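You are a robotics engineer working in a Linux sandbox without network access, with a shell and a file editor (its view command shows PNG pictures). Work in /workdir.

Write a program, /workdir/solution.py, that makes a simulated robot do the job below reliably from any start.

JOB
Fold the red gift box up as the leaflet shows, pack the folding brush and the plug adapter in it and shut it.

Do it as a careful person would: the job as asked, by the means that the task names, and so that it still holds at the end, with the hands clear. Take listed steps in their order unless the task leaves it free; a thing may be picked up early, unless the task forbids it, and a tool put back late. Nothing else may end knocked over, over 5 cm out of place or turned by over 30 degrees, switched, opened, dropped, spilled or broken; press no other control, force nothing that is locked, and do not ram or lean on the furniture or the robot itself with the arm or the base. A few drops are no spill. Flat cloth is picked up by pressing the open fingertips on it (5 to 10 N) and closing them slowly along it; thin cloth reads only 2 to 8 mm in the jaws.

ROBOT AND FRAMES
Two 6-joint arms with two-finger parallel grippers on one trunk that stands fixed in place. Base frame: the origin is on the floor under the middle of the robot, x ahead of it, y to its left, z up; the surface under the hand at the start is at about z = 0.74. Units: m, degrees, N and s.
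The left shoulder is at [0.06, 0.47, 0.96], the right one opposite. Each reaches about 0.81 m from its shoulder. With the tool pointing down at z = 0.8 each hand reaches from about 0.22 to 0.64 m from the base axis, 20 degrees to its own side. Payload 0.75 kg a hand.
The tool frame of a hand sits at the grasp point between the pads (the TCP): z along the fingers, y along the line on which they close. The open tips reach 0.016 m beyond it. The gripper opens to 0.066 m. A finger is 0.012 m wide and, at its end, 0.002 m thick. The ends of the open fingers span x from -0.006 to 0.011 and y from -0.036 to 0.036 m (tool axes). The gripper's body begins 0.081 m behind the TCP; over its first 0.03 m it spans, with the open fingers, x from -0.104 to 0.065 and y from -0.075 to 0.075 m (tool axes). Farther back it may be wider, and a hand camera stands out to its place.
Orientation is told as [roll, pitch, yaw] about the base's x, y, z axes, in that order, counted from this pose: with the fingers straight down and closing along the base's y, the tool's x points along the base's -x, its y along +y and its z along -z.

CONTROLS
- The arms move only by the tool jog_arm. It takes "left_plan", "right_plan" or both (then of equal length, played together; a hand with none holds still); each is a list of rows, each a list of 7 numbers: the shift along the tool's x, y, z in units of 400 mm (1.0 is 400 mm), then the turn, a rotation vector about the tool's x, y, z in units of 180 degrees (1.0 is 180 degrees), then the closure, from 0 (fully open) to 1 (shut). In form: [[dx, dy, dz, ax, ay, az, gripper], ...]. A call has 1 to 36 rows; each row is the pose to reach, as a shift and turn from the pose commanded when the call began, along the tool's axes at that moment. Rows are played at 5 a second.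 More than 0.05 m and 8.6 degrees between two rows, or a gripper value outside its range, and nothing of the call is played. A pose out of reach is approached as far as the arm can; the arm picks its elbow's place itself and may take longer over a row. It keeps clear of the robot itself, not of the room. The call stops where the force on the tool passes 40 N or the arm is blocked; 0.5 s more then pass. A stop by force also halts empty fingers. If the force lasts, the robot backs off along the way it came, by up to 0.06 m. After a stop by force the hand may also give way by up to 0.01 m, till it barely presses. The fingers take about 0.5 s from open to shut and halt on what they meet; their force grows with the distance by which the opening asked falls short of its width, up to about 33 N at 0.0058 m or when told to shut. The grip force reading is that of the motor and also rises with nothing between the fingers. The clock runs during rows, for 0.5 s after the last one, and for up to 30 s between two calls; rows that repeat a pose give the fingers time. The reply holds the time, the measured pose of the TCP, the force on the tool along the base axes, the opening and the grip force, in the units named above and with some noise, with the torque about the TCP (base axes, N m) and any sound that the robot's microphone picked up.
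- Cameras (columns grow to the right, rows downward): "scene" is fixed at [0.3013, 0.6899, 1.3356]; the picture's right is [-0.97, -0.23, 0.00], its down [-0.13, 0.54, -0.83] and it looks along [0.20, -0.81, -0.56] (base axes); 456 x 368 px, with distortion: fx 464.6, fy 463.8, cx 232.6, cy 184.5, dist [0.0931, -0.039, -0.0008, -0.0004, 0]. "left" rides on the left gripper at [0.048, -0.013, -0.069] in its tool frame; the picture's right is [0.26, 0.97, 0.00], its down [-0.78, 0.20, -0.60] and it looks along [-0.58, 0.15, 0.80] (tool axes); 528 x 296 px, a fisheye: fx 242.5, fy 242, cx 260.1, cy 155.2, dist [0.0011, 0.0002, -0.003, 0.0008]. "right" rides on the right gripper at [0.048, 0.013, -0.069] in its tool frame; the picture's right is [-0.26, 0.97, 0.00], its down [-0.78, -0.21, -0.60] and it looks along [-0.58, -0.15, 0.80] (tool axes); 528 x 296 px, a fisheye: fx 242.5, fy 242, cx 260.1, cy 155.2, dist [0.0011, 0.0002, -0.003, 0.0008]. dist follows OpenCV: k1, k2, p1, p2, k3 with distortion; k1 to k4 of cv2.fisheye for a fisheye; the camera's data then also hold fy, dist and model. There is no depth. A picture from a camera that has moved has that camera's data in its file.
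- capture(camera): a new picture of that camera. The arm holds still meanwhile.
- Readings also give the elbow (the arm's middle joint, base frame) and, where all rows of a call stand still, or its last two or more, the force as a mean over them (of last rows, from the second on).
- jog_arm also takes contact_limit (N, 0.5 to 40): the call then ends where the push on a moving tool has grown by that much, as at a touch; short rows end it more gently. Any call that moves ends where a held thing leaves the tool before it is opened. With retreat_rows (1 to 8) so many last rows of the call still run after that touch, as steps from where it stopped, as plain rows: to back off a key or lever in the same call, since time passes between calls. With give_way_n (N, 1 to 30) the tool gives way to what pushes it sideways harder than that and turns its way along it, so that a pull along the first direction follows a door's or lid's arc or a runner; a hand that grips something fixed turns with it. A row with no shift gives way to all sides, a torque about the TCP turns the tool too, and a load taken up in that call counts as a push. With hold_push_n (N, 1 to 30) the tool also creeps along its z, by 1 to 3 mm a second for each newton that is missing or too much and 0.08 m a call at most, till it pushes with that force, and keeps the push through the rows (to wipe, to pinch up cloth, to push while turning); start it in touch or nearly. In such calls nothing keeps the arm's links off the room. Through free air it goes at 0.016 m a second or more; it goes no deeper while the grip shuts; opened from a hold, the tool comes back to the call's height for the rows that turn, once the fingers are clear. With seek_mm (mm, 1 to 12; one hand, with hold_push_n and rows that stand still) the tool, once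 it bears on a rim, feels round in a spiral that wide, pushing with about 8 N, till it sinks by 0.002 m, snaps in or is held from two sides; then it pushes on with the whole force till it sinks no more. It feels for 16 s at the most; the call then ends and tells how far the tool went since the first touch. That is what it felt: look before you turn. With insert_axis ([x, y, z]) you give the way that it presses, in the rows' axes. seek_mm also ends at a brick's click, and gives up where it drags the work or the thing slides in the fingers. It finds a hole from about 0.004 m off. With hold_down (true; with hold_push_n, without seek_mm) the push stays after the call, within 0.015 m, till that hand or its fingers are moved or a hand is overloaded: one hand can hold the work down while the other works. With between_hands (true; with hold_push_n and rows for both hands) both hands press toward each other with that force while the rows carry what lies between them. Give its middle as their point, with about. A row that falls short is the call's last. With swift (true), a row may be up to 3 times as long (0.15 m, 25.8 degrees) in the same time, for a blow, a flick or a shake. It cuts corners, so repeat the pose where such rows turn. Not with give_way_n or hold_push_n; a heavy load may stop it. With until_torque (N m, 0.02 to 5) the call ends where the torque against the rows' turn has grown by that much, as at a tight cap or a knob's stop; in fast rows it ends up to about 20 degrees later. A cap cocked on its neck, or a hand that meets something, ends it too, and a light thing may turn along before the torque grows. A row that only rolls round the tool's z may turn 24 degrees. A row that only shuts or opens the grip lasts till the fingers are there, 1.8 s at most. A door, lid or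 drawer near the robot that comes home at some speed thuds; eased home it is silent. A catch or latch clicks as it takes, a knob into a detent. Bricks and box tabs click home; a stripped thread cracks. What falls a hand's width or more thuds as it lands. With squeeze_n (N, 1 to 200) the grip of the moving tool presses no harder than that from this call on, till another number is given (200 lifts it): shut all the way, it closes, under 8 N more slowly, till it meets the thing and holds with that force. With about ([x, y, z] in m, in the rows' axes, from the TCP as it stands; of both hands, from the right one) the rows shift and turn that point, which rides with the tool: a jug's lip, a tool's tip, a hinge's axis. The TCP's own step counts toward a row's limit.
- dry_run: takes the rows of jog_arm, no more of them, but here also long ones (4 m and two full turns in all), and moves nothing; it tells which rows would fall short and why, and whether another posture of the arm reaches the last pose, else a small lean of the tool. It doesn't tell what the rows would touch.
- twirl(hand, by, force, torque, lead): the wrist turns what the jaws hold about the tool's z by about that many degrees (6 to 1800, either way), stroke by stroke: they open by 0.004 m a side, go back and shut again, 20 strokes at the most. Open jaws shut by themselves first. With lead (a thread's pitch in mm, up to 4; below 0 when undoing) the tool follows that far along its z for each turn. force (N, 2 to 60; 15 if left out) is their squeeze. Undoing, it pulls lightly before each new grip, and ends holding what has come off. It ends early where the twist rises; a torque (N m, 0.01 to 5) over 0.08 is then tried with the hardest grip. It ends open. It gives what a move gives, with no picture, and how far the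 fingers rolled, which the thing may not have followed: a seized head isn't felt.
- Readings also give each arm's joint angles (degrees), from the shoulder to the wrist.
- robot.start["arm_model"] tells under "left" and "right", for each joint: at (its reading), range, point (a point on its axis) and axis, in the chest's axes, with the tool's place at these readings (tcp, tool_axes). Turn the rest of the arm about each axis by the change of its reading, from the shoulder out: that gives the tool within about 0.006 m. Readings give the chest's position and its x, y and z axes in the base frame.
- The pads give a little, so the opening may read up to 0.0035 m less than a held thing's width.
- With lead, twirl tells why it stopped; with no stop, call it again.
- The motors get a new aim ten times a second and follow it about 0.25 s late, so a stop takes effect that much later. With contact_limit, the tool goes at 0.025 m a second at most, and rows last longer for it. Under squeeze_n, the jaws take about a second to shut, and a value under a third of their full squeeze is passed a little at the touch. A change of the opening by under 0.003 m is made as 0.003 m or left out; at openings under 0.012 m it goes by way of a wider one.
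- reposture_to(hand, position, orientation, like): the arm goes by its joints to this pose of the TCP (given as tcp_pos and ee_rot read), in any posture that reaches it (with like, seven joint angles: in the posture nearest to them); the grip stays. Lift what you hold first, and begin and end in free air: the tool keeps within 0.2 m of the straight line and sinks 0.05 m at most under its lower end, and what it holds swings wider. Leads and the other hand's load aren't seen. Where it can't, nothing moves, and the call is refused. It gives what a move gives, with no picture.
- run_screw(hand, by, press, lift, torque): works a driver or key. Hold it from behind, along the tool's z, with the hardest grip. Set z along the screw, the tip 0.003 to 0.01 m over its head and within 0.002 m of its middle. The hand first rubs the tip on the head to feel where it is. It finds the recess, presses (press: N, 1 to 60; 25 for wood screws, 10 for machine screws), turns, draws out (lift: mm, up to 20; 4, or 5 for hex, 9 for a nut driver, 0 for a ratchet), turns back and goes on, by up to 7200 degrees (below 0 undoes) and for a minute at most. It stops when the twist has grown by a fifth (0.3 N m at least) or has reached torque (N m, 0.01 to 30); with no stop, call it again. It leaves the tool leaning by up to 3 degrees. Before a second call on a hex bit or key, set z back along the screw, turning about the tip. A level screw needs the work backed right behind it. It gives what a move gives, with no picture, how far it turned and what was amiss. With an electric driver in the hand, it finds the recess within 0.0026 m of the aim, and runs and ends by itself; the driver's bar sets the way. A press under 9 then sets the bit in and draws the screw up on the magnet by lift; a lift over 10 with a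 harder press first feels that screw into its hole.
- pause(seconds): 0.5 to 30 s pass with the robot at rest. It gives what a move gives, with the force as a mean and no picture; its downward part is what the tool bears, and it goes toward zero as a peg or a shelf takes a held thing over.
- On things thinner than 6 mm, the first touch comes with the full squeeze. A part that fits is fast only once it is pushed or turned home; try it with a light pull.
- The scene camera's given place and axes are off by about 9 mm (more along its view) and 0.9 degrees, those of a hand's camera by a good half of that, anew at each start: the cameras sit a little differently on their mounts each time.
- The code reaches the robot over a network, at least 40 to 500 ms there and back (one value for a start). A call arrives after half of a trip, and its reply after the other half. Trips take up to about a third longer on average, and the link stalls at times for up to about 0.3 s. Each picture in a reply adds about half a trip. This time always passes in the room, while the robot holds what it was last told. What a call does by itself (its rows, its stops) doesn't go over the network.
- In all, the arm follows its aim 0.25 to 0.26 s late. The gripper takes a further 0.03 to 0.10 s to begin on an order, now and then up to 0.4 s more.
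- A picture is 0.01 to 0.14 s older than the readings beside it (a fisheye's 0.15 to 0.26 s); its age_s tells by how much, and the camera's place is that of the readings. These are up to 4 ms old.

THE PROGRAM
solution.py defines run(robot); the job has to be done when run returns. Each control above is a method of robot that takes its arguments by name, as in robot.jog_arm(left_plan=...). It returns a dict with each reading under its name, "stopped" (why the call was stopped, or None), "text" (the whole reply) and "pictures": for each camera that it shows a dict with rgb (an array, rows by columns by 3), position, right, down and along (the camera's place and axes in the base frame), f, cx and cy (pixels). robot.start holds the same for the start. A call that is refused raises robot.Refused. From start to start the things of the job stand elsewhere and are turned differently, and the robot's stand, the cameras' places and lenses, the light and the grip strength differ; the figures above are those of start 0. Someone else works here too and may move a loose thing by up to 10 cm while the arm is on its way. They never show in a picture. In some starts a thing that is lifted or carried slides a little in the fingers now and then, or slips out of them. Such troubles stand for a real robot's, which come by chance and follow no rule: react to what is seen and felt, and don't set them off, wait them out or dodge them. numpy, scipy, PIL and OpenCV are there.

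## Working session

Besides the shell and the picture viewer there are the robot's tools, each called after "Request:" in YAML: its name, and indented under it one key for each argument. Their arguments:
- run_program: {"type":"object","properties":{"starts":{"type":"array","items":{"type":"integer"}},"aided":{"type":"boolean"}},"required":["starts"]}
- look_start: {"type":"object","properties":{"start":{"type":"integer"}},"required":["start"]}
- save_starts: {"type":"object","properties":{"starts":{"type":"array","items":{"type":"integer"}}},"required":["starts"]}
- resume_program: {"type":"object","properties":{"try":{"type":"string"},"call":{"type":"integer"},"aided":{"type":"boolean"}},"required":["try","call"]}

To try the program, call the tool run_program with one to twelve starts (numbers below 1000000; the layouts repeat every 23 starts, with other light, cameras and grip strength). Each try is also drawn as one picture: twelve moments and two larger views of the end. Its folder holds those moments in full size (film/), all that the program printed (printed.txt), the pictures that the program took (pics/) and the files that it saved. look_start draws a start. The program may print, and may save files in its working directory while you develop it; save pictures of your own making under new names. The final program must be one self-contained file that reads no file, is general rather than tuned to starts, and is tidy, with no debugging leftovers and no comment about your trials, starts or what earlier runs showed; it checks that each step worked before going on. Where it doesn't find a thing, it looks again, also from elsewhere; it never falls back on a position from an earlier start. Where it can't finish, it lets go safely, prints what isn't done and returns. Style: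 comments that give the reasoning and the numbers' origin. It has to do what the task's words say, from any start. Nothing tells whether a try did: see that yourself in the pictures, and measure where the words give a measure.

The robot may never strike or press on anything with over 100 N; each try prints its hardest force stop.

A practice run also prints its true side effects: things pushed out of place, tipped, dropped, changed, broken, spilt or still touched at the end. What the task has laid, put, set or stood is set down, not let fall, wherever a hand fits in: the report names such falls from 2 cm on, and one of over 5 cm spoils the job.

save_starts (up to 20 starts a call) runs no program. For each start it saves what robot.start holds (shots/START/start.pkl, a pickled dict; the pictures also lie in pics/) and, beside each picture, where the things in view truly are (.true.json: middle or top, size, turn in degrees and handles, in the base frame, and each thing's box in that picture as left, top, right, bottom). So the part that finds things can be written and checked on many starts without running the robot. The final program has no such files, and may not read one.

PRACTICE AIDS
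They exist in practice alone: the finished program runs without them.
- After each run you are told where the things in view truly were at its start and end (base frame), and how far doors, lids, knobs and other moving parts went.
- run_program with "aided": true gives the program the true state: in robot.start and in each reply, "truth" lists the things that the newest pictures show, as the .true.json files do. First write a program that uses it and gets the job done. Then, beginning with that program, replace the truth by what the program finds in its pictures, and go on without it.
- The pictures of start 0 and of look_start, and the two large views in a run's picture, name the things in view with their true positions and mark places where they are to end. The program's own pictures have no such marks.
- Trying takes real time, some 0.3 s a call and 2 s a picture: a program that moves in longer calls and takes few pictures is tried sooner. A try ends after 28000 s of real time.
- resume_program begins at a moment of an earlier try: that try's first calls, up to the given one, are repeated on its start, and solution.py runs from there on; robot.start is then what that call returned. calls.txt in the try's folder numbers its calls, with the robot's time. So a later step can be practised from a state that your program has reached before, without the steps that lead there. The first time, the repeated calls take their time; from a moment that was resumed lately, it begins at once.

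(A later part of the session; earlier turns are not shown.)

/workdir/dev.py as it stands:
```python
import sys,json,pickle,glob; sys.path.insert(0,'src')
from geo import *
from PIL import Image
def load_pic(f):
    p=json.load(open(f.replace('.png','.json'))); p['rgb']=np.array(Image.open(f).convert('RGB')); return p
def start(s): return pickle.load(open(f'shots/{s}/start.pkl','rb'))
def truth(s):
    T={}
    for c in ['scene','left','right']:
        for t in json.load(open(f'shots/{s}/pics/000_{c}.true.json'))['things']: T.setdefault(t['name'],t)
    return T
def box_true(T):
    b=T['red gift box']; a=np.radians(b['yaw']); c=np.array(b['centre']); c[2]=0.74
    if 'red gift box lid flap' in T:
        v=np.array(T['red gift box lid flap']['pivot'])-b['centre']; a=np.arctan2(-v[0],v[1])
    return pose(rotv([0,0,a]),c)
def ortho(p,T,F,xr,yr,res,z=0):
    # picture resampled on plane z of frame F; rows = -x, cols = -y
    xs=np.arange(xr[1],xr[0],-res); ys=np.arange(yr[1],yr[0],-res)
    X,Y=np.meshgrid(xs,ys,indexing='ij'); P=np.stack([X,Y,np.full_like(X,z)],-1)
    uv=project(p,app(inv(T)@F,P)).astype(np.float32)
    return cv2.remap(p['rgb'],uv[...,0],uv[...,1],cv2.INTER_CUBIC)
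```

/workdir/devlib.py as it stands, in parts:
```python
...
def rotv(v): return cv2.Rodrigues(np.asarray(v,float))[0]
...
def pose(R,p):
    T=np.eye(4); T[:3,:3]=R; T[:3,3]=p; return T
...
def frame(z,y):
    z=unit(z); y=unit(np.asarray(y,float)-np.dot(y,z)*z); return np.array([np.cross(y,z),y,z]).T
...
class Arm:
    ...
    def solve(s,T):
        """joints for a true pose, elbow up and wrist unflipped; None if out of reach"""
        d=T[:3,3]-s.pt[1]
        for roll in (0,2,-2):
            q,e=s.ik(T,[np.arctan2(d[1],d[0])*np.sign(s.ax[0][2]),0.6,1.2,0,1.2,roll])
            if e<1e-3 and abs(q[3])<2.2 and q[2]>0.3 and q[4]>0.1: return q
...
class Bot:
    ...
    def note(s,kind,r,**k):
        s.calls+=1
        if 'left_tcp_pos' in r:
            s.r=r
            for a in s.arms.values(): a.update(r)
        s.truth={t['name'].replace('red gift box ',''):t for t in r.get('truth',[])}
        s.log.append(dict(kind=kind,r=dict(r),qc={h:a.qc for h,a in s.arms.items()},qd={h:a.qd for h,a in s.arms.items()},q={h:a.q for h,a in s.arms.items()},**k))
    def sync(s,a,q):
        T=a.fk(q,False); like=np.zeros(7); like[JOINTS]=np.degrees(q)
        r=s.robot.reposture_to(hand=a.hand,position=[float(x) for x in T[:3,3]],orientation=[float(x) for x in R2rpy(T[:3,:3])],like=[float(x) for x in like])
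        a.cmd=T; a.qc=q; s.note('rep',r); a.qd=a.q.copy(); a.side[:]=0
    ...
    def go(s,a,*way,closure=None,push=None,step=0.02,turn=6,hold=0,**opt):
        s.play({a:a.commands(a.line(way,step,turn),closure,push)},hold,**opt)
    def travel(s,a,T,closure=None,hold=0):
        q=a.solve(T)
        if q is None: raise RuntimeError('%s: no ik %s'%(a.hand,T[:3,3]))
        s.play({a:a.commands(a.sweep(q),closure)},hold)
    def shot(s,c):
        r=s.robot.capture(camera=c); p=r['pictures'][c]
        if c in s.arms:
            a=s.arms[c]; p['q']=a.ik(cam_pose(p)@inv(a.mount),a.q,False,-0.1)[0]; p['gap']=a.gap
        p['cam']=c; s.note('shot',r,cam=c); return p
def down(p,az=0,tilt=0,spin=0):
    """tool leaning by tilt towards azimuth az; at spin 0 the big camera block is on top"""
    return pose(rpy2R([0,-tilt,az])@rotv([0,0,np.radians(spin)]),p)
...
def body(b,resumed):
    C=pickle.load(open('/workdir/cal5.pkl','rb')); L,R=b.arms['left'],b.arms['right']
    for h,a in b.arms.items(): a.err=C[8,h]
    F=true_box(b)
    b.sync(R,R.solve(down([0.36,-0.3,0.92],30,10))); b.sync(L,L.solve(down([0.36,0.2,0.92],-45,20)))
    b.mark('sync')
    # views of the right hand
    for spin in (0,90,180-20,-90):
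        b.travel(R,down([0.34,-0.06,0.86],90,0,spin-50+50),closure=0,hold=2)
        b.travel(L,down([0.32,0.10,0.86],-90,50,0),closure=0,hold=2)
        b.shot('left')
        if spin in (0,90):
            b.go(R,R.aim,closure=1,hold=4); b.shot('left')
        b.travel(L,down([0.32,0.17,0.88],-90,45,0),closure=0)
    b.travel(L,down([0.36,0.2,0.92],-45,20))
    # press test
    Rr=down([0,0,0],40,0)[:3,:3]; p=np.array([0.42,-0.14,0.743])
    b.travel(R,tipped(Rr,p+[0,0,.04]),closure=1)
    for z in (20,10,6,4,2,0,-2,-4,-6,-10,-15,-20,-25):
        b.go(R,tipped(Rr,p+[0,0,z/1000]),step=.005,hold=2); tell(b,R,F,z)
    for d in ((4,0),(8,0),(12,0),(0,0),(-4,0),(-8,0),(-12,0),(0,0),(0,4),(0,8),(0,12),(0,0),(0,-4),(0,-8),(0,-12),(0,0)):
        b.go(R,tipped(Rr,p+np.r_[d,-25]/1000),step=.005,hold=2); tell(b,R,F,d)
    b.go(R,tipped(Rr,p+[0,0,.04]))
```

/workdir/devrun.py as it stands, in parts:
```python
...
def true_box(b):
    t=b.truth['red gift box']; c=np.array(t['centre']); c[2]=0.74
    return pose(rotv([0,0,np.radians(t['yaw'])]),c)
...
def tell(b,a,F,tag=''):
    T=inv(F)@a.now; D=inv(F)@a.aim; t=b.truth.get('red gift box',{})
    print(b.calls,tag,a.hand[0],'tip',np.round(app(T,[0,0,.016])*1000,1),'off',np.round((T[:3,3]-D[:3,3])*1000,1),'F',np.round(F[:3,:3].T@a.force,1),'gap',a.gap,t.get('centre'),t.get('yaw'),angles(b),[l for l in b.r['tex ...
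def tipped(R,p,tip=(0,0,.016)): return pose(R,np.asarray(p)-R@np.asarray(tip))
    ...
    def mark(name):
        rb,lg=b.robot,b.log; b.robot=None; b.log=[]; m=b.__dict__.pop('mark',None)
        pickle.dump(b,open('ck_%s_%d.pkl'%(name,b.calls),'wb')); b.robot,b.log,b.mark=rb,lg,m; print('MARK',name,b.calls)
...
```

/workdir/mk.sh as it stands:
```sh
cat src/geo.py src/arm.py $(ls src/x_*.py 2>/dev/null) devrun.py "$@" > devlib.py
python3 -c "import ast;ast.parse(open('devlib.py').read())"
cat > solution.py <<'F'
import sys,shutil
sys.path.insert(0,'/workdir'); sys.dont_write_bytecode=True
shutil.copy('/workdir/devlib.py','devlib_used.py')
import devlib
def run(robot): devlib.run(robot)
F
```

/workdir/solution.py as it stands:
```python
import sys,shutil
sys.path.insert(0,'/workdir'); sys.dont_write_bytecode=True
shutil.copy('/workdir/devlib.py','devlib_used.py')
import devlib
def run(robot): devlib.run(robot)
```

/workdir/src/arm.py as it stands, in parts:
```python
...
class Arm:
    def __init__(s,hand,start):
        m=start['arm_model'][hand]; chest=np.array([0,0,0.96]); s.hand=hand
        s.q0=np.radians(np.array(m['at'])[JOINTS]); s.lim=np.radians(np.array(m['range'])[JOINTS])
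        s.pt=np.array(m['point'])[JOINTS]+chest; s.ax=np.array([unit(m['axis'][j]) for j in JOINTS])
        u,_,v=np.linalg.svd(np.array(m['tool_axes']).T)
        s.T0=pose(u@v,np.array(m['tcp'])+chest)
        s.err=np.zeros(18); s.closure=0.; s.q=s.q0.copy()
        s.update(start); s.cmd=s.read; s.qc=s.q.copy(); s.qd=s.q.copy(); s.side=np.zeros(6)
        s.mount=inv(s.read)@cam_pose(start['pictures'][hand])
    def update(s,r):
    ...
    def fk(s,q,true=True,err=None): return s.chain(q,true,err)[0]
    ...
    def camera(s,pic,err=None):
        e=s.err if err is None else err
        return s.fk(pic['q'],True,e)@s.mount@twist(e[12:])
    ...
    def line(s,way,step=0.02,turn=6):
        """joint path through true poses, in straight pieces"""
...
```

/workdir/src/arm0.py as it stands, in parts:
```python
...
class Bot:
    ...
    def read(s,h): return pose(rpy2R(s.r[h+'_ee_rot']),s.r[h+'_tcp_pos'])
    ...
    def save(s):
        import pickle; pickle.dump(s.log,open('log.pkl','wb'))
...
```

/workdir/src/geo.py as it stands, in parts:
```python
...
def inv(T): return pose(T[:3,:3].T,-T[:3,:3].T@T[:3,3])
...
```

Request:
run_program:
  starts: [8]
  aided: true

```text
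start 8: the program ran to its end; ended at 105 s after 55 calls; force stops 0; side effects: none; picture: runs/008_start8/film.png
truly, at the start (base frame, m): red gift box middle [0.355, -0.144, 0.741], turned 2.0 degrees; folding brush middle [0.575, -0.019, 0.75], turned 47.0 degrees; red gift box inside top [0.355, -0.142, 0.743], turned 2.0 degrees; plug adapter middle [0.59, -0.214, 0.751], turned -128.0 degrees; red gift box lid middle [0.348, 0.041, 0.741], turned to -0.0 degrees (shut 90.0, open 0.0); red gift box back wall middle [0.352, -0.049, 0.741], turned to -0.0 degrees (shut 90.0, open 0.0); red gift box lid flap middle [0.344, 0.126, 0.741], turned to -0.0 degrees (shut 90.0, open 0.0); red gift box right lid wing middle [0.456, 0.049, 0.741], turned to 0.0 degrees (shut 90.0, open 0.0); red gift box left lid wing middle [0.24, 0.04, 0.741], turned to 0.0 degrees (shut 90.0, open 0.0); red gift box right back ear middle [0.472, -0.047, 0.741], turned to 0.0 degrees (shut 90.0, open 0.0); red gift box left back ear middle [0.232, -0.056, 0.741], turned to 0.0 degrees (shut 90.0, open 0.0); short finger middle [0.465, 0.195, 0.76], turned -90.0 degrees; red gift box inner wall middle [0.362, -0.302, 0.741], turned to -0.0 degrees (shut 90.0, open 0.0); red gift box wall top middle [0.361, -0.271, 0.741], turned to -0.0 degrees (shut 90.0, open 0.0); red gift box front wall middle [0.359, -0.239, 0.741], turned to -0.0 degrees (shut 90.0, open 0.0); red gift box right side middle [0.475, -0.139, 0.741], turned to -0.0 degrees (shut 90.0, open 0.0)
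truly, at the end (base frame, m): red gift box middle [0.362, -0.137, 0.742], turned 2.0 degrees; folding brush middle [0.575, -0.019, 0.75], turned 47.0 degrees; red gift box inside top [0.362, -0.135, 0.743], turned 2.0 degrees; plug adapter middle [0.59, -0.214, 0.751], turned -128.0 degrees; red gift box right side middle [0.482, -0.133, 0.742], turned to 0.2 degrees (shut 90.0, open 0.0); red gift box right front ear middle [0.484, -0.226, 0.742], turned to 0.2 degrees (shut 90.0, open 0.0); red gift box front wall middle [0.364, -0.232, 0.742], turned to -0.0 degrees (shut 90.0, open 0.0); red gift box right back ear middle [0.479, -0.041, 0.742], turned to 0.1 degrees (shut 90.0, open 0.0); red gift box back wall middle [0.359, -0.041, 0.742], turned to 0.0 degrees (shut 90.0, open 0.0); red gift box wall top middle [0.365, -0.264, 0.741], turned to 0.0 degrees (shut 90.0, open 0.0); red gift box inner wall middle [0.366, -0.295, 0.742], turned to 0.0 degrees (shut 90.0, open 0.0); red gift box left side middle [0.242, -0.14, 0.742], turned to 0.2 degrees (shut 90.0, open 0.0); short finger middle [0.465, 0.195, 0.76], turned -90.0 degrees; red gift box lid flap middle [0.354, 0.134, 0.741], turned to 0.0 degrees (shut 90.0, open 0.0); long finger middle [0.465, 0.245, 0.766], turned -90.0 degrees; red gift box lid middle [0.357, 0.049, 0.742], turned to -0.0 degrees (shut 90.0, open 0.0)
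truly, parts that move: red gift box lid turns from 90 (shut) to 0 (open) degrees: -0 at the start, -0.1 to -0 on the way, -0 at the end; red gift box back wall turns from 90 (shut) to 0 (open) degrees: -0 at the start, -0 to 0.1 on the way, 0 at the end; red gift box lid flap turns from 90 (shut) to 0 (open) degrees: -0 at the start, -0 to -0 on the way, 0 at the end; red gift box right lid wing turns from 90 (shut) to 0 (open) degrees: 0 at the start, 0 to 0.2 on the way, 0.2 at the end; red gift box left lid wing turns from 90 (shut) to 0 (open) degrees: 0 at the start, 0 to 0 on the way, 0 at the end; red gift box right back ear turns from 90 (shut) to 0 (open) degrees: 0 at the start, 0 to 0.1 on the way, 0.1 at the end; red gift box left back ear turns from 90 (shut) to 0 (open) degrees: 0 at the start, 0 to 0 on the way, 0 at the end; red gift box inner wall turns from 90 (shut) to 0 (open) degrees: -0 at the start, -0 to -0 on the way, 0 at the end
 3.7] off [ 0.7 -0.9  4.7] F [-3.2 -2.8  9.6] gap 0.0 [0.355, -0.144, 0.741] 2.0 {} []
34 -6 r tip [65.9  0.9  3.6] off [ 0.8 -0.8  6.6] F [-6.1 -5.4 12.2] gap 0.0 [0.355, -0.144, 0.741] 2.0 {} []
35 -10 r tip [67.3  2.3  3.4] off [ 2.2  0.6 10.4] F [-8.4 -7.3 17. ] gap 0.0 [0.357, -0.143, 0.741] 2.0 {} []
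36 -15 r tip [70.4  5.1  3.6] off [ 5.   3.2 15.6] F [-7.1 -5.7 21.2] gap 0.0 [0.36, -0.14, 0.741] 2.0 {} []
37 -20 r tip [71.   6.   3.4] off [ 5.6  4.1 20.4] F [-10.9  -9.3  25.4] gap 0.0 [0.36, -0.139, 0.741] 2.0 {} []
38 -25 r tip [72.7  7.3  3.3] off [ 7.2  5.2 25.2] F [-12.1 -10.6  30.3] gap 0.0 [0.362, -0.138, 0.741] 2.0 {} []
39 (4, 0) r tip [76.2 10.   3.5] off [ 6.6  8.  25.5] F [-13.1  -9.9  28.8] gap 0.0 [0.365, -0.135, 0.741] 3.0 {} []
40 (8, 0) r tip [78.8 12.2  3.5] off [ 5.3 10.3 25.5] F [-13.5  -9.7  28.5] gap 0.0 [0.368, -0.133, 0.741] 3.0 {} []
41 (12, 0) r tip [81.1 13.7  3.4] off [ 3.6 11.9 25.3] F [-13.8  -9.2  28.3] gap 0.0 [0.37, -0.131, 0.741] 3.0 {} []
42 (0, 0) r tip [81.2 13.9  4.2] off [15.3 11.4 26.2] F [ 7.8  5.4 11.8] gap 0.0 [0.37, -0.131, 0.741] 3.0 {} []
43 (-4, 0) r tip [80.  12.9  4.4] off [18.  10.2 26.4] F [ 9.   5.5 11.8] gap 0.0 [0.369, -0.132, 0.741] 3.0 {} []
44 (-8, 0) r tip [76.9 11.4  4.2] off [18.8  8.5 26.2] F [ 9.6  4.8 11.9] gap 0.0 [0.366, -0.133, 0.741] 3.0 {} []
45 (-12, 0) r tip [74.1 10.3  4.2] off [20.1  7.4 26.1] F [ 9.2  4.2 12.1] gap 0.0 [0.363, -0.134, 0.741] 2.0 {} []
46 (0, 0) r tip [74.2 10.4  3.4] off [ 8.6  8.2 25.4] F [-12.7  -9.6  28.8] gap 0.0 [0.363, -0.134, 0.741] 2.0 {} []
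47 (0, 4) r tip [75.2 11.   3.6] off [ 9.4  4.9 25.6] F [-12.2 -11.4  28.8] gap 0.0 [0.364, -0.134, 0.741] 2.0 {} []
48 (0, 8) r tip [77.  13.4  3.4] off [11.1  3.3 25.4] F [-11.7 -11.8  29.1] gap 0.0 [0.366, -0.132, 0.741] 2.0 {} []
49 (0, 12) r tip [79.1 16.1  3.6] off [13.   2.  25.6] F [-11.1 -12.9  28.6] gap 0.0 [0.368, -0.129, 0.741] 2.0 {} []
50 (0, 0) r tip [79.1 15.7  4.2] off [13.1 13.3 26.2] F [ 5.4  5.9 12.4] gap 0.0 [0.368, -0.129, 0.741] 2.0 {} []
51 (0, -4) r tip [78.7 15.4  4.3] off [12.9 16.8 26.3] F [ 7.2  8.  11.6] gap 0.0 [0.368, -0.129, 0.741] 2.0 {} []
52 (0, -8) r tip [77.2 13.   4.1] off [11.5 18.5 26.1] F [ 6.5  8.6 11.8] gap 0.0 [0.366, -0.131, 0.741] 2.0 {} []
53 (0, -12) r tip [75.4 10.1  3.9] off [ 9.9 19.5 25.9] F [ 5.7  8.7 12. ] gap 0.0 [0.365, -0.134, 0.741] 2.0 {} []
54 (0, 0) r tip [75.5 10.5  3.3] off [ 9.8  8.3 25.3] F [-10.   -9.5  27.2] gap 0.0 [0.365, -0.134, 0.741] 2.0 {} []
```

```bash
cd /workdir; head -9 runs/008_start8/printed.txt; cat > hand_view.py <<'E'
from dev import *
exec(open('src/arm.py').read())
C=pickle.load(open('cal5.pkl','rb')); A={h:Arm(h,start(8)) for h in('left','right')}
for h in A: A[h].err=C[8,h]
L=pickle.load(open('runs/008_start8/log.pkl','rb')); ims=[]
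for e in L:
    if e['kind']!='shot': continue
    p=e['r']['pictures']['left']; Tc=A['left'].camera(p); Tr=A['right'].fk(e['q']['right']); c=(inv(Tr)@Tc)[:3,3]
    if abs(c[0])>abs(c[1]): F=Tr@pose(np.array([[0,0,-1],[0,np.sign(c[0]),0],[np.sign(c[0]),0,0]]).T*1.,[0,0,0]); lab='yz'
    else: F=Tr@pose(np.array([[0,0,-1],[1,0,0],[0,-1,0]]).T*1.,[0,0,0]); lab='xz'
    print(lab,np.round(c,3))
    im=ortho(p,Tc,F,(-.025,.11),(-.07,.07),.00025); im=(255*(im/255.)**0.55).astype(np.uint8)
    for x in np.arange(-20,111,20): cv2.line(im,(0,int((110-x)*4)),(12,int((110-x)*4)),(0,255,255),1); cv2.putText(im,str(-x),(14,int((110-x)*4)+4),0,.4,(0,255,255))
    for y in np.arange(-60,61,20): cv2.line(im,(int((70-y)*4),0),(int((70-y)*4),540),(0,200,200) if y else (255,255,0),1)
    cv2.line(im,(0,504),(560,504),(255,255,0),1); cv2.putText(im,lab,(480,30),0,1,(255,255,0)); ims.append(im)
Image.fromarray(np.vstack([np.hstack(ims[:3]),np.hstack(ims[3:6])])).save('v/a.png')
E
python3 hand_view.py
```

```text
MARK sync 2
26 20 r tip [66.5  1.5 23.7] off [ 1.4 -0.2  0.7] F [0.8 0.6 1.6] gap 0.0 [0.355, -0.144, 0.741] 2.0 {} []
27 10 r tip [66.2  1.6 13.8] off [ 1.1 -0.1  0.8] F [0.7 0.3 1.9] gap 0.0 [0.355, -0.144, 0.741] 2.0 {} []
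28 6 r tip [66.2  1.5  9.9] off [ 1.1 -0.2  0.9] F [0.9 1.  2.2] gap 0.0 [0.355, -0.144, 0.741] 2.0 {} []
29 4 r tip [66.2  1.4  7.6] off [ 1.1 -0.3  0.6] F [0.9 0.7 1.8] gap 0.0 [0.355, -0.144, 0.741] 2.0 {} []
30 2 r tip [66.3  1.3  5.3] off [ 1.1 -0.5  0.3] F [1.1 0.8 2. ] gap 0.0 [0.355, -0.144, 0.741] 2.0 {} []
31 0 r tip [65.7  0.8  3.8] off [ 0.6 -0.9  0.8] F [ 0.  -0.3  4.1] gap 0.0 [0.355, -0.144, 0.741] 2.0 {} []
32 -2 r tip [65.8  0.8  3.7] off [ 0.7 -0.9  2.7] F [-2.3 -1.9  8. ] gap 0.0 [0.355, -0.144, 0.741] 2.0 {} []
33 -4 r tip [65.8  0.8  3.7] off [ 0.7 -0.9  4.7] F [-3.2 -2.8  9.6] gap 0.0 [0.355, -0.144, 0.741] 2.0 {} []
yz [-0.235  0.033 -0.008]
yz [-0.236  0.032 -0.009]
xz [ 0.032  0.234 -0.009]
xz [ 0.032  0.234 -0.01 ]
yz [ 0.232  0.05  -0.01 ]
xz [-0.033 -0.235 -0.011]
```

View /workdir/v/a.png

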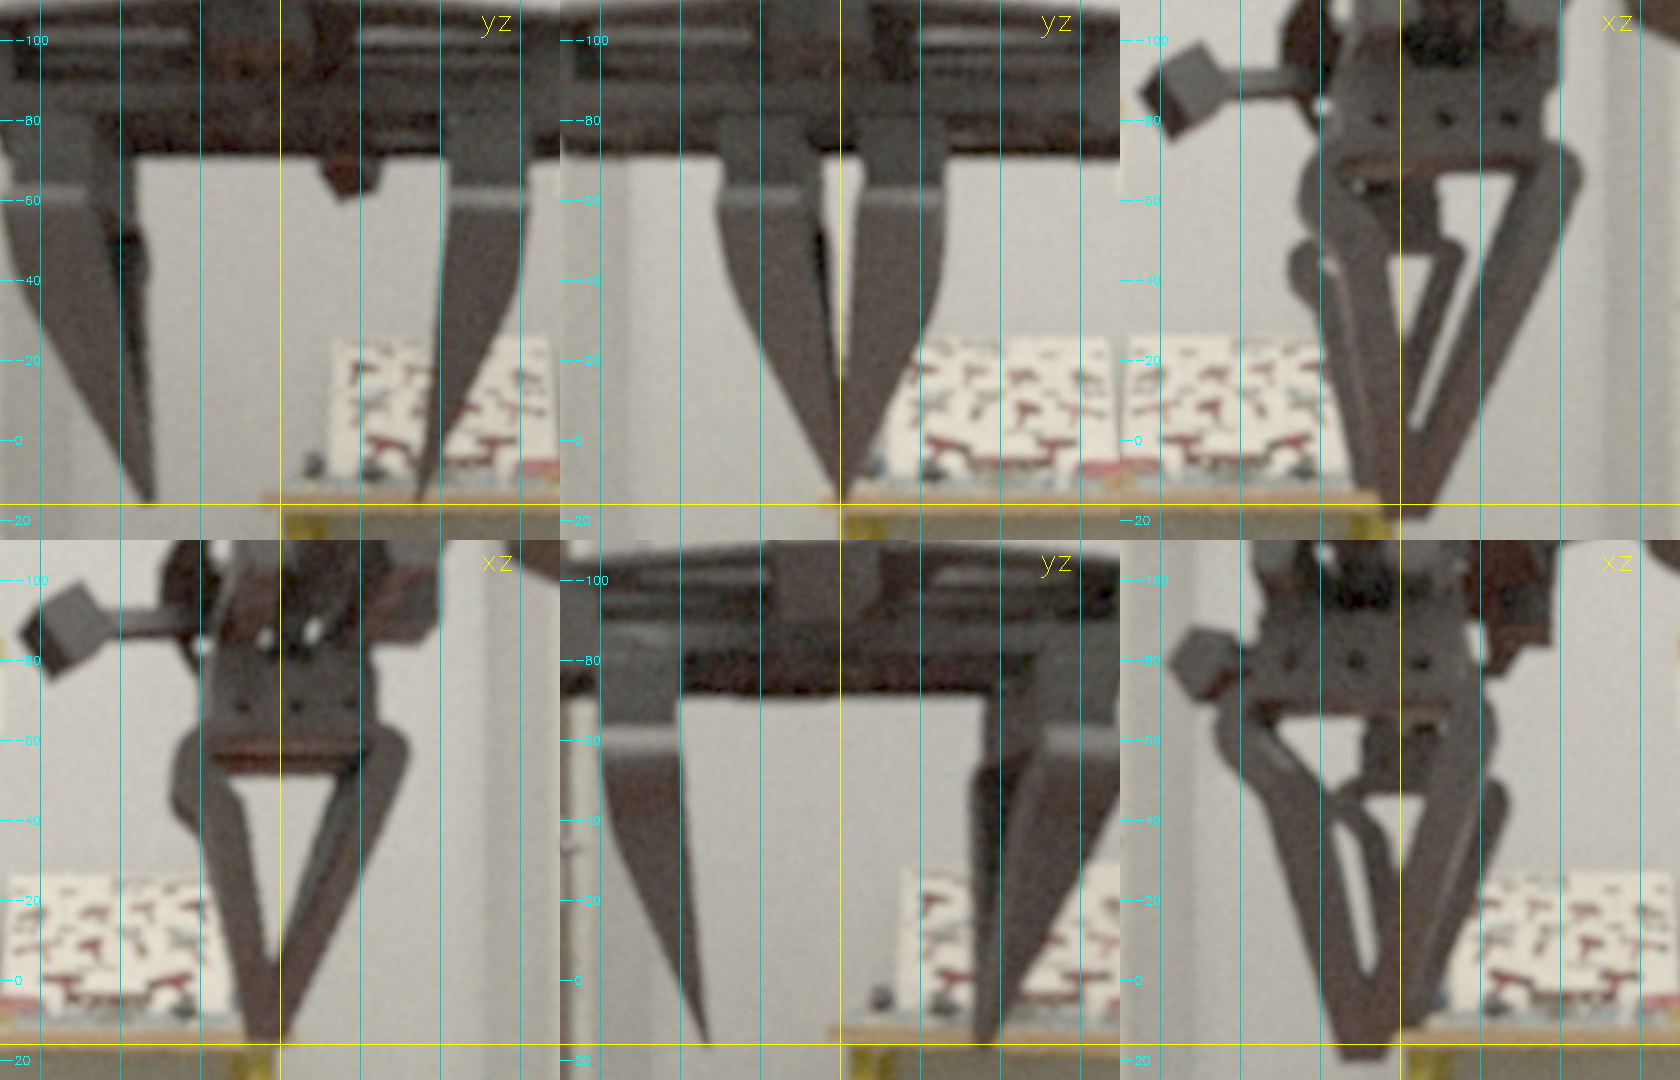

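```bash
cd /workdir; cat >> devrun.py <<'E'
def mm(*p): return np.array(p,float)/1000
def hand(F,p,z,y,tip=(3,0,16)):
    """pose in frame F: tool z and y directions, tool point tip (mm) at p (mm)"""
    return F@tipped(frame(z,y),np.array(p)/1000,np.array(tip)/1000)
def lean(az,t):
    az,t=np.radians([az,t]); return np.array([np.cos(az)*np.sin(t),np.sin(az)*np.sin(t),-np.cos(t)])
E
cat > exp1.py <<'E'
def body(b,resumed):
    C=pickle.load(open('/workdir/cal5.pkl','rb')); L,R=b.arms['left'],b.arms['right']
    for h,a in b.arms.items(): a.err=C[8,h]
    F=true_box(b)@pose(rotv([0,0,np.radians(.3)]),[0,0,0])
    b.sync(R,R.solve(down([0.4,-0.3,0.92],30,10))); b.sync(L,L.solve(down([0.36,0.1,0.92],-80,35)))
    z=lean(-80,42); y=[1,0,0]
    b.travel(L,hand(F,[-20,40,30],z,y),closure=0.3); b.go(L,hand(F,[-20,40,7],z,y),step=.008); b.go(L,hand(F,[-20,40,6],z,y),push=[0,0,-12],hold=2); tell(b,L,F,'hold')
    # right: inner face of the far finger against the side's edge
    z=lean(180,5); y=[1,0,0]; tip=(3,33,16)
    b.travel(R,hand(F,[158,-30,30],z,y,tip),closure=0)
    b.go(R,hand(F,[158,-30,0],z,y,tip),step=.008); b.go(R,hand(F,[156,-30,0],z,y,tip),push=[0,0,-2],hold=1); tell(b,R,F,'down')
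    b.shot('left')
    b.go(R,hand(F,[148.5,-30,0],z,y,tip),step=.003,push=[0,0,-2],hold=1); tell(b,R,F,'touch')
    b.go(R,hand(F,[145,-30,0],z,y,tip),step=.003,push=[0,0,-1],hold=1); tell(b,R,F,'preload')
    for a in (3,6,10,15,20,30,45,60,75,90):
        r=57-3.5*min(1,(90-a)/45); t=np.radians(a)
        b.go(R,hand(F,[91.5+r*np.cos(t)+1.5*np.sin(t),-30,r*np.sin(t)*(1-.3*a/90)],z,y,tip),step=.004,hold=1); tell(b,R,F,a)
        if a in(10,45,90): b.shot('left')
    b.go(R,hand(F,[135,-30,38],z,y,tip),step=.01,hold=1); tell(b,R,F,'back')
    b.go(R,hand(F,[145,-30,70],z,y,tip),step=.01,hold=1); tell(b,R,F,'off')
    for i in range(3):
        b.note('pause',b.robot.pause(seconds=5)); tell(b,R,F,'wait')
    b.shot('left'); b.shot('scene')
    b.mark('side')
E
sh mk.sh exp1.py
```

```text
(no output)
```

Request:
run_program:
  starts: [8]
  aided: true

```text
start 8: the program ran to its end; ended at 60 s after 31 calls; force stops 0; side effects: gift box is still touched; picture: runs/009_start8/film.png
truly, at the start (base frame, m): red gift box middle [0.355, -0.144, 0.741], turned 2.0 degrees; folding brush middle [0.575, -0.019, 0.75], turned 47.0 degrees; red gift box inside top [0.355, -0.142, 0.743], turned 2.0 degrees; plug adapter middle [0.59, -0.214, 0.751], turned -128.0 degrees; red gift box lid middle [0.348, 0.041, 0.741], turned to -0.0 degrees (shut 90.0, open 0.0); red gift box back wall middle [0.352, -0.049, 0.741], turned to -0.0 degrees (shut 90.0, open 0.0); red gift box lid flap middle [0.344, 0.126, 0.741], turned to -0.0 degrees (shut 90.0, open 0.0); red gift box right lid wing middle [0.456, 0.049, 0.741], turned to 0.0 degrees (shut 90.0, open 0.0); red gift box left lid wing middle [0.24, 0.04, 0.741], turned to 0.0 degrees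 (shut 90.0, open 0.0); red gift box right back ear middle [0.472, -0.047, 0.741], turned to 0.0 degrees (shut 90.0, open 0.0); red gift box left back ear middle [0.232, -0.056, 0.741], turned to 0.0 degrees (shut 90.0, open 0.0); short finger middle [0.465, 0.195, 0.76], turned -90.0 degrees; red gift box inner wall middle [0.362, -0.302, 0.741], turned to -0.0 degrees (shut 90.0, open 0.0); red gift box wall top middle [0.361, -0.271, 0.741], turned to -0.0 degrees (shut 90.0, open 0.0); red gift box front wall middle [0.359, -0.239, 0.741], turned to -0.0 degrees (shut 90.0, open 0.0); red gift box right side middle [0.475, -0.139, 0.741], turned to -0.0 degrees (shut 90.0, open 0.0)
truly, at the end (base frame, m): red gift box middle [0.355, -0.146, 0.741], turned 2.0 degrees; folding brush middle [0.575, -0.019, 0.75], turned 47.0 degrees; red gift box inside top [0.355, -0.145, 0.743], turned 2.0 degrees; plug adapter middle [0.59, -0.214, 0.751], turned -128.0 degrees; red gift box back wall middle [0.352, -0.051, 0.741], turned to 0.1 degrees (shut 90.0, open 0.0); red gift box right side middle [0.476, -0.142, 0.742], turned to 0.1 degrees (shut 90.0, open 0.0); red gift box left back ear middle [0.232, -0.058, 0.742], turned to 0.1 degrees (shut 90.0, open 0.0); red gift box left side middle [0.235, -0.151, 0.742], turned to 0.1 degrees (shut 90.0, open 0.0); red gift box right front ear middle [0.479, -0.235, 0.742], turned to -0.0 degrees (shut 90.0, open 0.0); red gift box lid middle [0.349, 0.039, 0.742], turned to -0.1 degrees (shut 90.0, open 0.0); red gift box front wall middle [0.359, -0.242, 0.742], turned to -0.0 degrees (shut 90.0, open 0.0); red gift box right back ear middle [0.472, -0.049, 0.742], turned to 0.0 degrees (shut 90.0, open 0.0); red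 gift box left lid wing middle [0.24, 0.038, 0.741], turned to 0.0 degrees (shut 90.0, open 0.0); red gift box left front ear middle [0.239, -0.244, 0.742], turned to -0.0 degrees (shut 90.0, open 0.0); red gift box wall top middle [0.36, -0.274, 0.742], turned to -0.0 degrees (shut 90.0, open 0.0); red gift box right lid wing middle [0.456, 0.046, 0.742], turned to -0.0 degrees (shut 90.0, open 0.0)
truly, parts that move: red gift box lid turns from 90 (shut) to 0 (open) degrees: -0 at the start, -0.1 to -0 on the way, -0.1 at the end; red gift box back wall turns from 90 (shut) to 0 (open) degrees: -0 at the start, -0 to 0.1 on the way, 0.1 at the end; red gift box lid flap turns from 90 (shut) to 0 (open) degrees: -0 at the start, -0 to -0 on the way, -0 at the end; red gift box right lid wing turns from 90 (shut) to 0 (open) degrees: 0 at the start, 0 to 0 on the way, -0 at the end; red gift box left lid wing turns from 90 (shut) to 0 (open) degrees: 0 at the start, 0 to 0 on the way, 0 at the end; red gift box right back ear turns from 90 (shut) to 0 (open) degrees: 0 at the start, 0 to 0 on the way, 0 at the end; red gift box left back ear turns from 90 (shut) to 0 (open) degrees: 0 at the start, 0 to 0.1 on the way, 0.1 at the end; red gift box inner wall turns from 90 (shut) to 0 (open) degrees: -0 at the start, -0 to -0 on the way, -0 at the end
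5 hold l tip [-21.2  36.   10.3] off [-1.1 -1.7  2.3] F [-1.8  6.6 16. ] gap 0.0456 [0.356, -0.145, 0.741] 3.0 {} []
8 down r tip [124.6 -32.6   3.5] off [1.4 0.4 0.7] F [ 8.3  4.6 -1.8] gap 0.066 [0.356, -0.145, 0.741] 3.0 {} []
10 touch r tip [118.4 -34.3   3.5] off [ 2.8 -1.4  0.7] F [ 9.7  4.1 -1.9] gap 0.066 [0.356, -0.145, 0.741] 3.0 {} []
11 preload r tip [116.4 -35.1   3.6] off [ 4.1 -2.2  0.7] F [10.2  4.4 -4.2] gap 0.066 [0.356, -0.146, 0.741] 2.0 {} []
12 3 r tip [116.  -35.6   5.5] off [ 3.8 -2.7 -0.2] F [ 7.8  2.2 -4.2] gap 0.066 [0.356, -0.146, 0.741] 2.0 {'right side': 1.8} []
13 6 r tip [116.  -35.8   7.6] off [ 4.  -2.9 -0.8] F [ 9.2  3.9 -3.8] gap 0.066 [0.356, -0.146, 0.741] 2.0 {'right side': 3.9} []
14 10 r tip [115.5 -35.8  11.1] off [ 3.9 -2.8 -0.7] F [11.   4.6 -4.8] gap 0.066 [0.356, -0.146, 0.741] 2.0 {'right side': 7.3} []
16 15 r tip [111.5 -33.   14.8] off [ 0.8 -0.  -1.2] F [ 7.3  4.7 -3.2] gap 0.066 [0.355, -0.146, 0.741] 2.0 {} []
17 20 r tip [110.1 -34.   19.4] off [ 0.7 -1.1 -0.5] F [ 6.7  4.  -3.8] gap 0.066 [0.355, -0.146, 0.741] 2.0 {} []
18 30 r tip [106.2 -34.1  26.3] off [ 0.5 -1.1 -0.7] F [ 8.1  4.5 -2.5] gap 0.066 [0.355, -0.146, 0.741] 2.0 {} []
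19 45 r tip [ 98.6 -33.1  34.3] off [ 1.  -0.1 -0.7] F [ 7.8  4.5 -3.4] gap 0.066 [0.355, -0.146, 0.741] 2.0 {} []
21 60 r tip [ 87.8 -33.4  40.4] off [ 0.6 -0.4 -0.3] F [ 7.9  4.7 -2.6] gap 0.066 [0.355, -0.146, 0.741] 2.0 {} []
22 75 r tip [ 75.1 -33.4  43. ] off [ 0.5 -0.4 -0.3] F [ 7.5  4.8 -2.6] gap 0.066 [0.355, -0.146, 0.741] 2.0 {} []
23 90 r tip [ 60.9 -33.4  42.6] off [ 0.7 -0.4 -0.2] F [ 8.1  4.  -2.2] gap 0.066 [0.355, -0.146, 0.741] 2.0 {} []
25 back r tip [102.4 -32.7  40.7] off [ 0.3  0.3 -0.2] F [-6.9 -4.2  1.7] gap 0.066 [0.355, -0.146, 0.741] 2.0 {} []
26 off r tip [112.2 -32.6  72.8] off [ 0.1  0.5 -0.1] F [-0.7 -0.2 -3.3] gap 0.066 [0.355, -0.146, 0.741] 2.0 {} []
27 wait r tip [113.8 -32.1  75. ] off [1.6 0.9 2.1] F [-0.7  0.1 -2.8] gap 0.066 [0.355, -0.146, 0.741] 2.0 {} []
28 wait r tip [115.  -31.7  76.8] off [2.7 1.2 3.9] F [ 0.4  0.6 -2.4] gap 0.066 [0.355, -0.146, 0.741] 2.0 {} []
29 wait r tip [115.8 -31.9  77.9] off [3.5 1.1 5. ] F [ 0.8  0.7 -1.9] gap 0.066 [0.355, -0.146, 0.741] 2.0 {} []
MARK side 31
```

```bash
cd /workdir; cat > exp1.py <<'E'
def body(b,resumed):
    C=pickle.load(open('/workdir/cal5.pkl','rb')); L,R=b.arms['left'],b.arms['right']
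    for h,a in b.arms.items(): a.err=C[8,h]
    F=true_box(b)@pose(rotv([0,0,np.radians(.3)]),[0,0,0])
    b.sync(R,R.solve(down([0.4,-0.3,0.92],30,10))); b.sync(L,L.solve(down([0.36,0.1,0.92],-80,35)))
    z=lean(-80,42); y=[1,0,0]
    b.travel(L,hand(F,[-20,20,30],z,y),closure=0.3); b.go(L,hand(F,[-20,20,7],z,y),step=.008); b.go(L,hand(F,[-20,20,6],z,y),push=[0,2,-10],hold=2); tell(b,L,F,'hold')
    z=lean(180,5); y=[1,0,0]; tip=(3,33,16)
    b.travel(R,hand(F,[158,-30,30],z,y,tip),closure=0)
    b.go(R,hand(F,[158,-30,0],z,y,tip),step=.008); b.go(R,hand(F,[156,-30,0],z,y,tip),push=[0,0,-2],hold=1); tell(b,R,F,'down')
    b.go(R,hand(F,[148.5,-30,0],z,y,tip),step=.003,push=[0,0,-2],hold=1); tell(b,R,F,'touch')
    b.go(R,hand(F,[142,-30,0],z,y,tip),step=.003,push=[0,0,-1],hold=1); tell(b,R,F,'preload')
    def P(a):
        r=57-6.5*min(1,(90-a)/45); t=np.radians(a)
        return hand(F,[91.5+r*np.cos(t)+1.5*np.sin(t),-30,57*np.sin(t)*(1-.3*a/90)],z,y,tip)
    for A in ((5,10,15,20,25,30),(45,),(60,),(75,),(90,)):
        b.go(R,*[P(a) for a in A],step=.006,hold=0); tell(b,R,F,A[-1])
        if A[-1] in(30,90): b.shot('left')
    b.go(R,hand(F,[135,-30,38],z,y,tip),step=.01,hold=1); tell(b,R,F,'back')
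    b.go(R,hand(F,[145,-30,70],z,y,tip),step=.01,hold=1); tell(b,R,F,'off')
    for i in range(3):
        b.note('pause',b.robot.pause(seconds=5)); tell(b,R,F,'wait')
    b.shot('left'); b.shot('scene')
    b.mark('side')
E
sh mk.sh exp1.py
```

```text
(no output)
```

Request:
run_program:
  starts: [8]
  aided: true

```text
start 8: the program ran to its end; ended at 52 s after 24 calls; force stops 0; side effects: gift box is still touched; picture: runs/010_start8/film.png
truly, at the start (base frame, m): red gift box middle [0.355, -0.144, 0.741], turned 2.0 degrees; folding brush middle [0.575, -0.019, 0.75], turned 47.0 degrees; red gift box inside top [0.355, -0.142, 0.743], turned 2.0 degrees; plug adapter middle [0.59, -0.214, 0.751], turned -128.0 degrees; red gift box lid middle [0.348, 0.041, 0.741], turned to -0.0 degrees (shut 90.0, open 0.0); red gift box back wall middle [0.352, -0.049, 0.741], turned to -0.0 degrees (shut 90.0, open 0.0); red gift box lid flap middle [0.344, 0.126, 0.741], turned to -0.0 degrees (shut 90.0, open 0.0); red gift box right lid wing middle [0.456, 0.049, 0.741], turned to 0.0 degrees (shut 90.0, open 0.0); red gift box left lid wing middle [0.24, 0.04, 0.741], turned to 0.0 degrees (shut 90.0, open 0.0); red gift box right back ear middle [0.472, -0.047, 0.741], turned to 0.0 degrees (shut 90.0, open 0.0); red gift box left back ear middle [0.232, -0.056, 0.741], turned to 0.0 degrees (shut 90.0, open 0.0); short finger middle [0.465, 0.195, 0.76], turned -90.0 degrees; red gift box inner wall middle [0.362, -0.302, 0.741], turned to -0.0 degrees (shut 90.0, open 0.0); red gift box wall top middle [0.361, -0.271, 0.741], turned to -0.0 degrees (shut 90.0, open 0.0); red gift box front wall middle [0.359, -0.239, 0.741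], turned to -0.0 degrees (shut 90.0, open 0.0); red gift box right side middle [0.475, -0.139, 0.741], turned to -0.0 degrees (shut 90.0, open 0.0)
truly, at the end (base frame, m): red gift box middle [0.355, -0.146, 0.741], turned 2.0 degrees; folding brush middle [0.575, -0.019, 0.75], turned 47.0 degrees; red gift box inside top [0.355, -0.144, 0.743], turned 2.0 degrees; plug adapter middle [0.59, -0.214, 0.751], turned -128.0 degrees; red gift box back wall middle [0.352, -0.051, 0.741], turned to 0.1 degrees (shut 90.0, open 0.0); red gift box right side middle [0.475, -0.142, 0.742], turned to 0.1 degrees (shut 90.0, open 0.0); red gift box left side middle [0.235, -0.15, 0.742], turned to 0.1 degrees (shut 90.0, open 0.0); red gift box right front ear middle [0.478, -0.235, 0.742], turned to -0.0 degrees (shut 90.0, open 0.0); red gift box left back ear middle [0.232, -0.057, 0.742], turned to 0.1 degrees (shut 90.0, open 0.0); red gift box front wall middle [0.358, -0.241, 0.742], turned to -0.0 degrees (shut 90.0, open 0.0); red gift box right back ear middle [0.472, -0.05, 0.742], turned to 0.0 degrees (shut 90.0, open 0.0); red gift box left front ear middle [0.238, -0.243, 0.742], turned to -0.0 degrees (shut 90.0, open 0.0); red gift box wall top middle [0.359, -0.273, 0.742], turned to -0.0 degrees (shut 90.0, open 0.0); red gift box lid middle [0.349, 0.039, 0.742], turned to -0.0 degrees (shut 90.0, open 0.0); red gift box left lid wing middle [0.241, 0.039, 0.742], turned to 0.0 degrees (shut 90.0, open 0.0); red gift box inner wall middle [0.36, -0.305, 0.742], turned to -0.0 degrees (shut 90.0, open 0.0)
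truly, parts that move: red gift box lid turns from 90 (shut) to 0 (open) degrees: -0 at the start, -0 to -0 on the way, -0 at the end; red gift box back wall turns from 90 (shut) to 0 (open) degrees: -0 at the start, -0 to 0.1 on the way, 0.1 at the end; red gift box lid flap turns from 90 (shut) to 0 (open) degrees: -0 at the start, -0 to -0 on the way, -0 at the end; red gift box right lid wing turns from 90 (shut) to 0 (open) degrees: 0 at the start, 0 to 0 on the way, 0 at the end; red gift box left lid wing turns from 90 (shut) to 0 (open) degrees: 0 at the start, 0 to 0 on the way, 0 at the end; red gift box right back ear turns from 90 (shut) to 0 (open) degrees: 0 at the start, 0 to 0 on the way, 0 at the end; red gift box left back ear turns from 90 (shut) to 0 (open) degrees: 0 at the start, 0 to 0.1 on the way, 0.1 at the end; red gift box inner wall turns from 90 (shut) to 0 (open) degrees: -0 at the start, -0 to -0 on the way, -0 at the end
5 hold l tip [-20.6  15.9  10.3] off [-0.5 -1.8  2.2] F [-1.6  1.1 12.9] gap 0.0458 [0.356, -0.145, 0.741] 3.0 {} []
8 down r tip [122.  -35.1   4.1] off [-1.  -2.   1.2] F [ 3.4 -0.1  2.4] gap 0.0655 [0.356, -0.145, 0.741] 3.0 {} []
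9 touch r tip [119.3 -34.6   3.7] off [ 3.7 -1.6  0.8] F [ 9.5  3.9 -2.3] gap 0.066 [0.356, -0.145, 0.741] 3.0 {} []
10 preload r tip [115.8 -35.9   4.6] off [ 6.5 -2.9  1.7] F [12.9  3.9 -3.1] gap 0.066 [0.356, -0.146, 0.741] 2.0 {'right side': 1.1} []
11 30 r tip [104.2 -33.7  28.3] off [ 1.1 -0.7 -0.3] F [ 7.9  4.3 -3.4] gap 0.066 [0.355, -0.146, 0.741] 2.0 {} []
13 45 r tip [ 95.6 -33.7  36.6] off [ 0.2 -0.7 -0.5] F [ 8.2  4.7 -2.6] gap 0.066 [0.355, -0.146, 0.741] 2.0 {} []
14 60 r tip [ 86.8 -32.9  42.3] off [ 0.5  0.1 -0.1] F [ 7.   4.6 -2.7] gap 0.066 [0.355, -0.146, 0.741] 2.0 {} []
15 75 r tip [ 75.  -33.6  43.4] off [ 0.7 -0.6 -0.8] F [ 7.   3.3 -2.9] gap 0.066 [0.355, -0.146, 0.741] 2.0 {} []
16 90 r tip [ 61.3 -33.9  42.4] off [ 1.1 -0.9 -0.4] F [ 7.9  4.4 -2.4] gap 0.066 [0.355, -0.146, 0.741] 2.0 {} []
18 back r tip [101.6 -33.2  40.3] off [-0.5 -0.1 -0.5] F [-7.3 -4.   0.2] gap 0.066 [0.355, -0.146, 0.741] 2.0 {} []
19 off r tip [112.3 -32.7  72.3] off [ 0.2  0.3 -0.6] F [-0.7  0.3 -3. ] gap 0.066 [0.355, -0.146, 0.741] 2.0 {} []
20 wait r tip [113.8 -32.3  74.4] off [1.6 0.7 1.5] F [-0.   0.4 -3.2] gap 0.066 [0.355, -0.146, 0.741] 2.0 {} []
21 wait r tip [114.8 -31.9  76.1] off [2.5 1.1 3.2] F [ 0.9  0.9 -2.6] gap 0.066 [0.355, -0.146, 0.741] 2.0 {} []
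22 wait r tip [115.4 -32.2  77.7] off [3.1 0.8 4.8] F [ 1.3  1.2 -2.1] gap 0.066 [0.355, -0.146, 0.741] 2.0 {} []
MARK side 24
```

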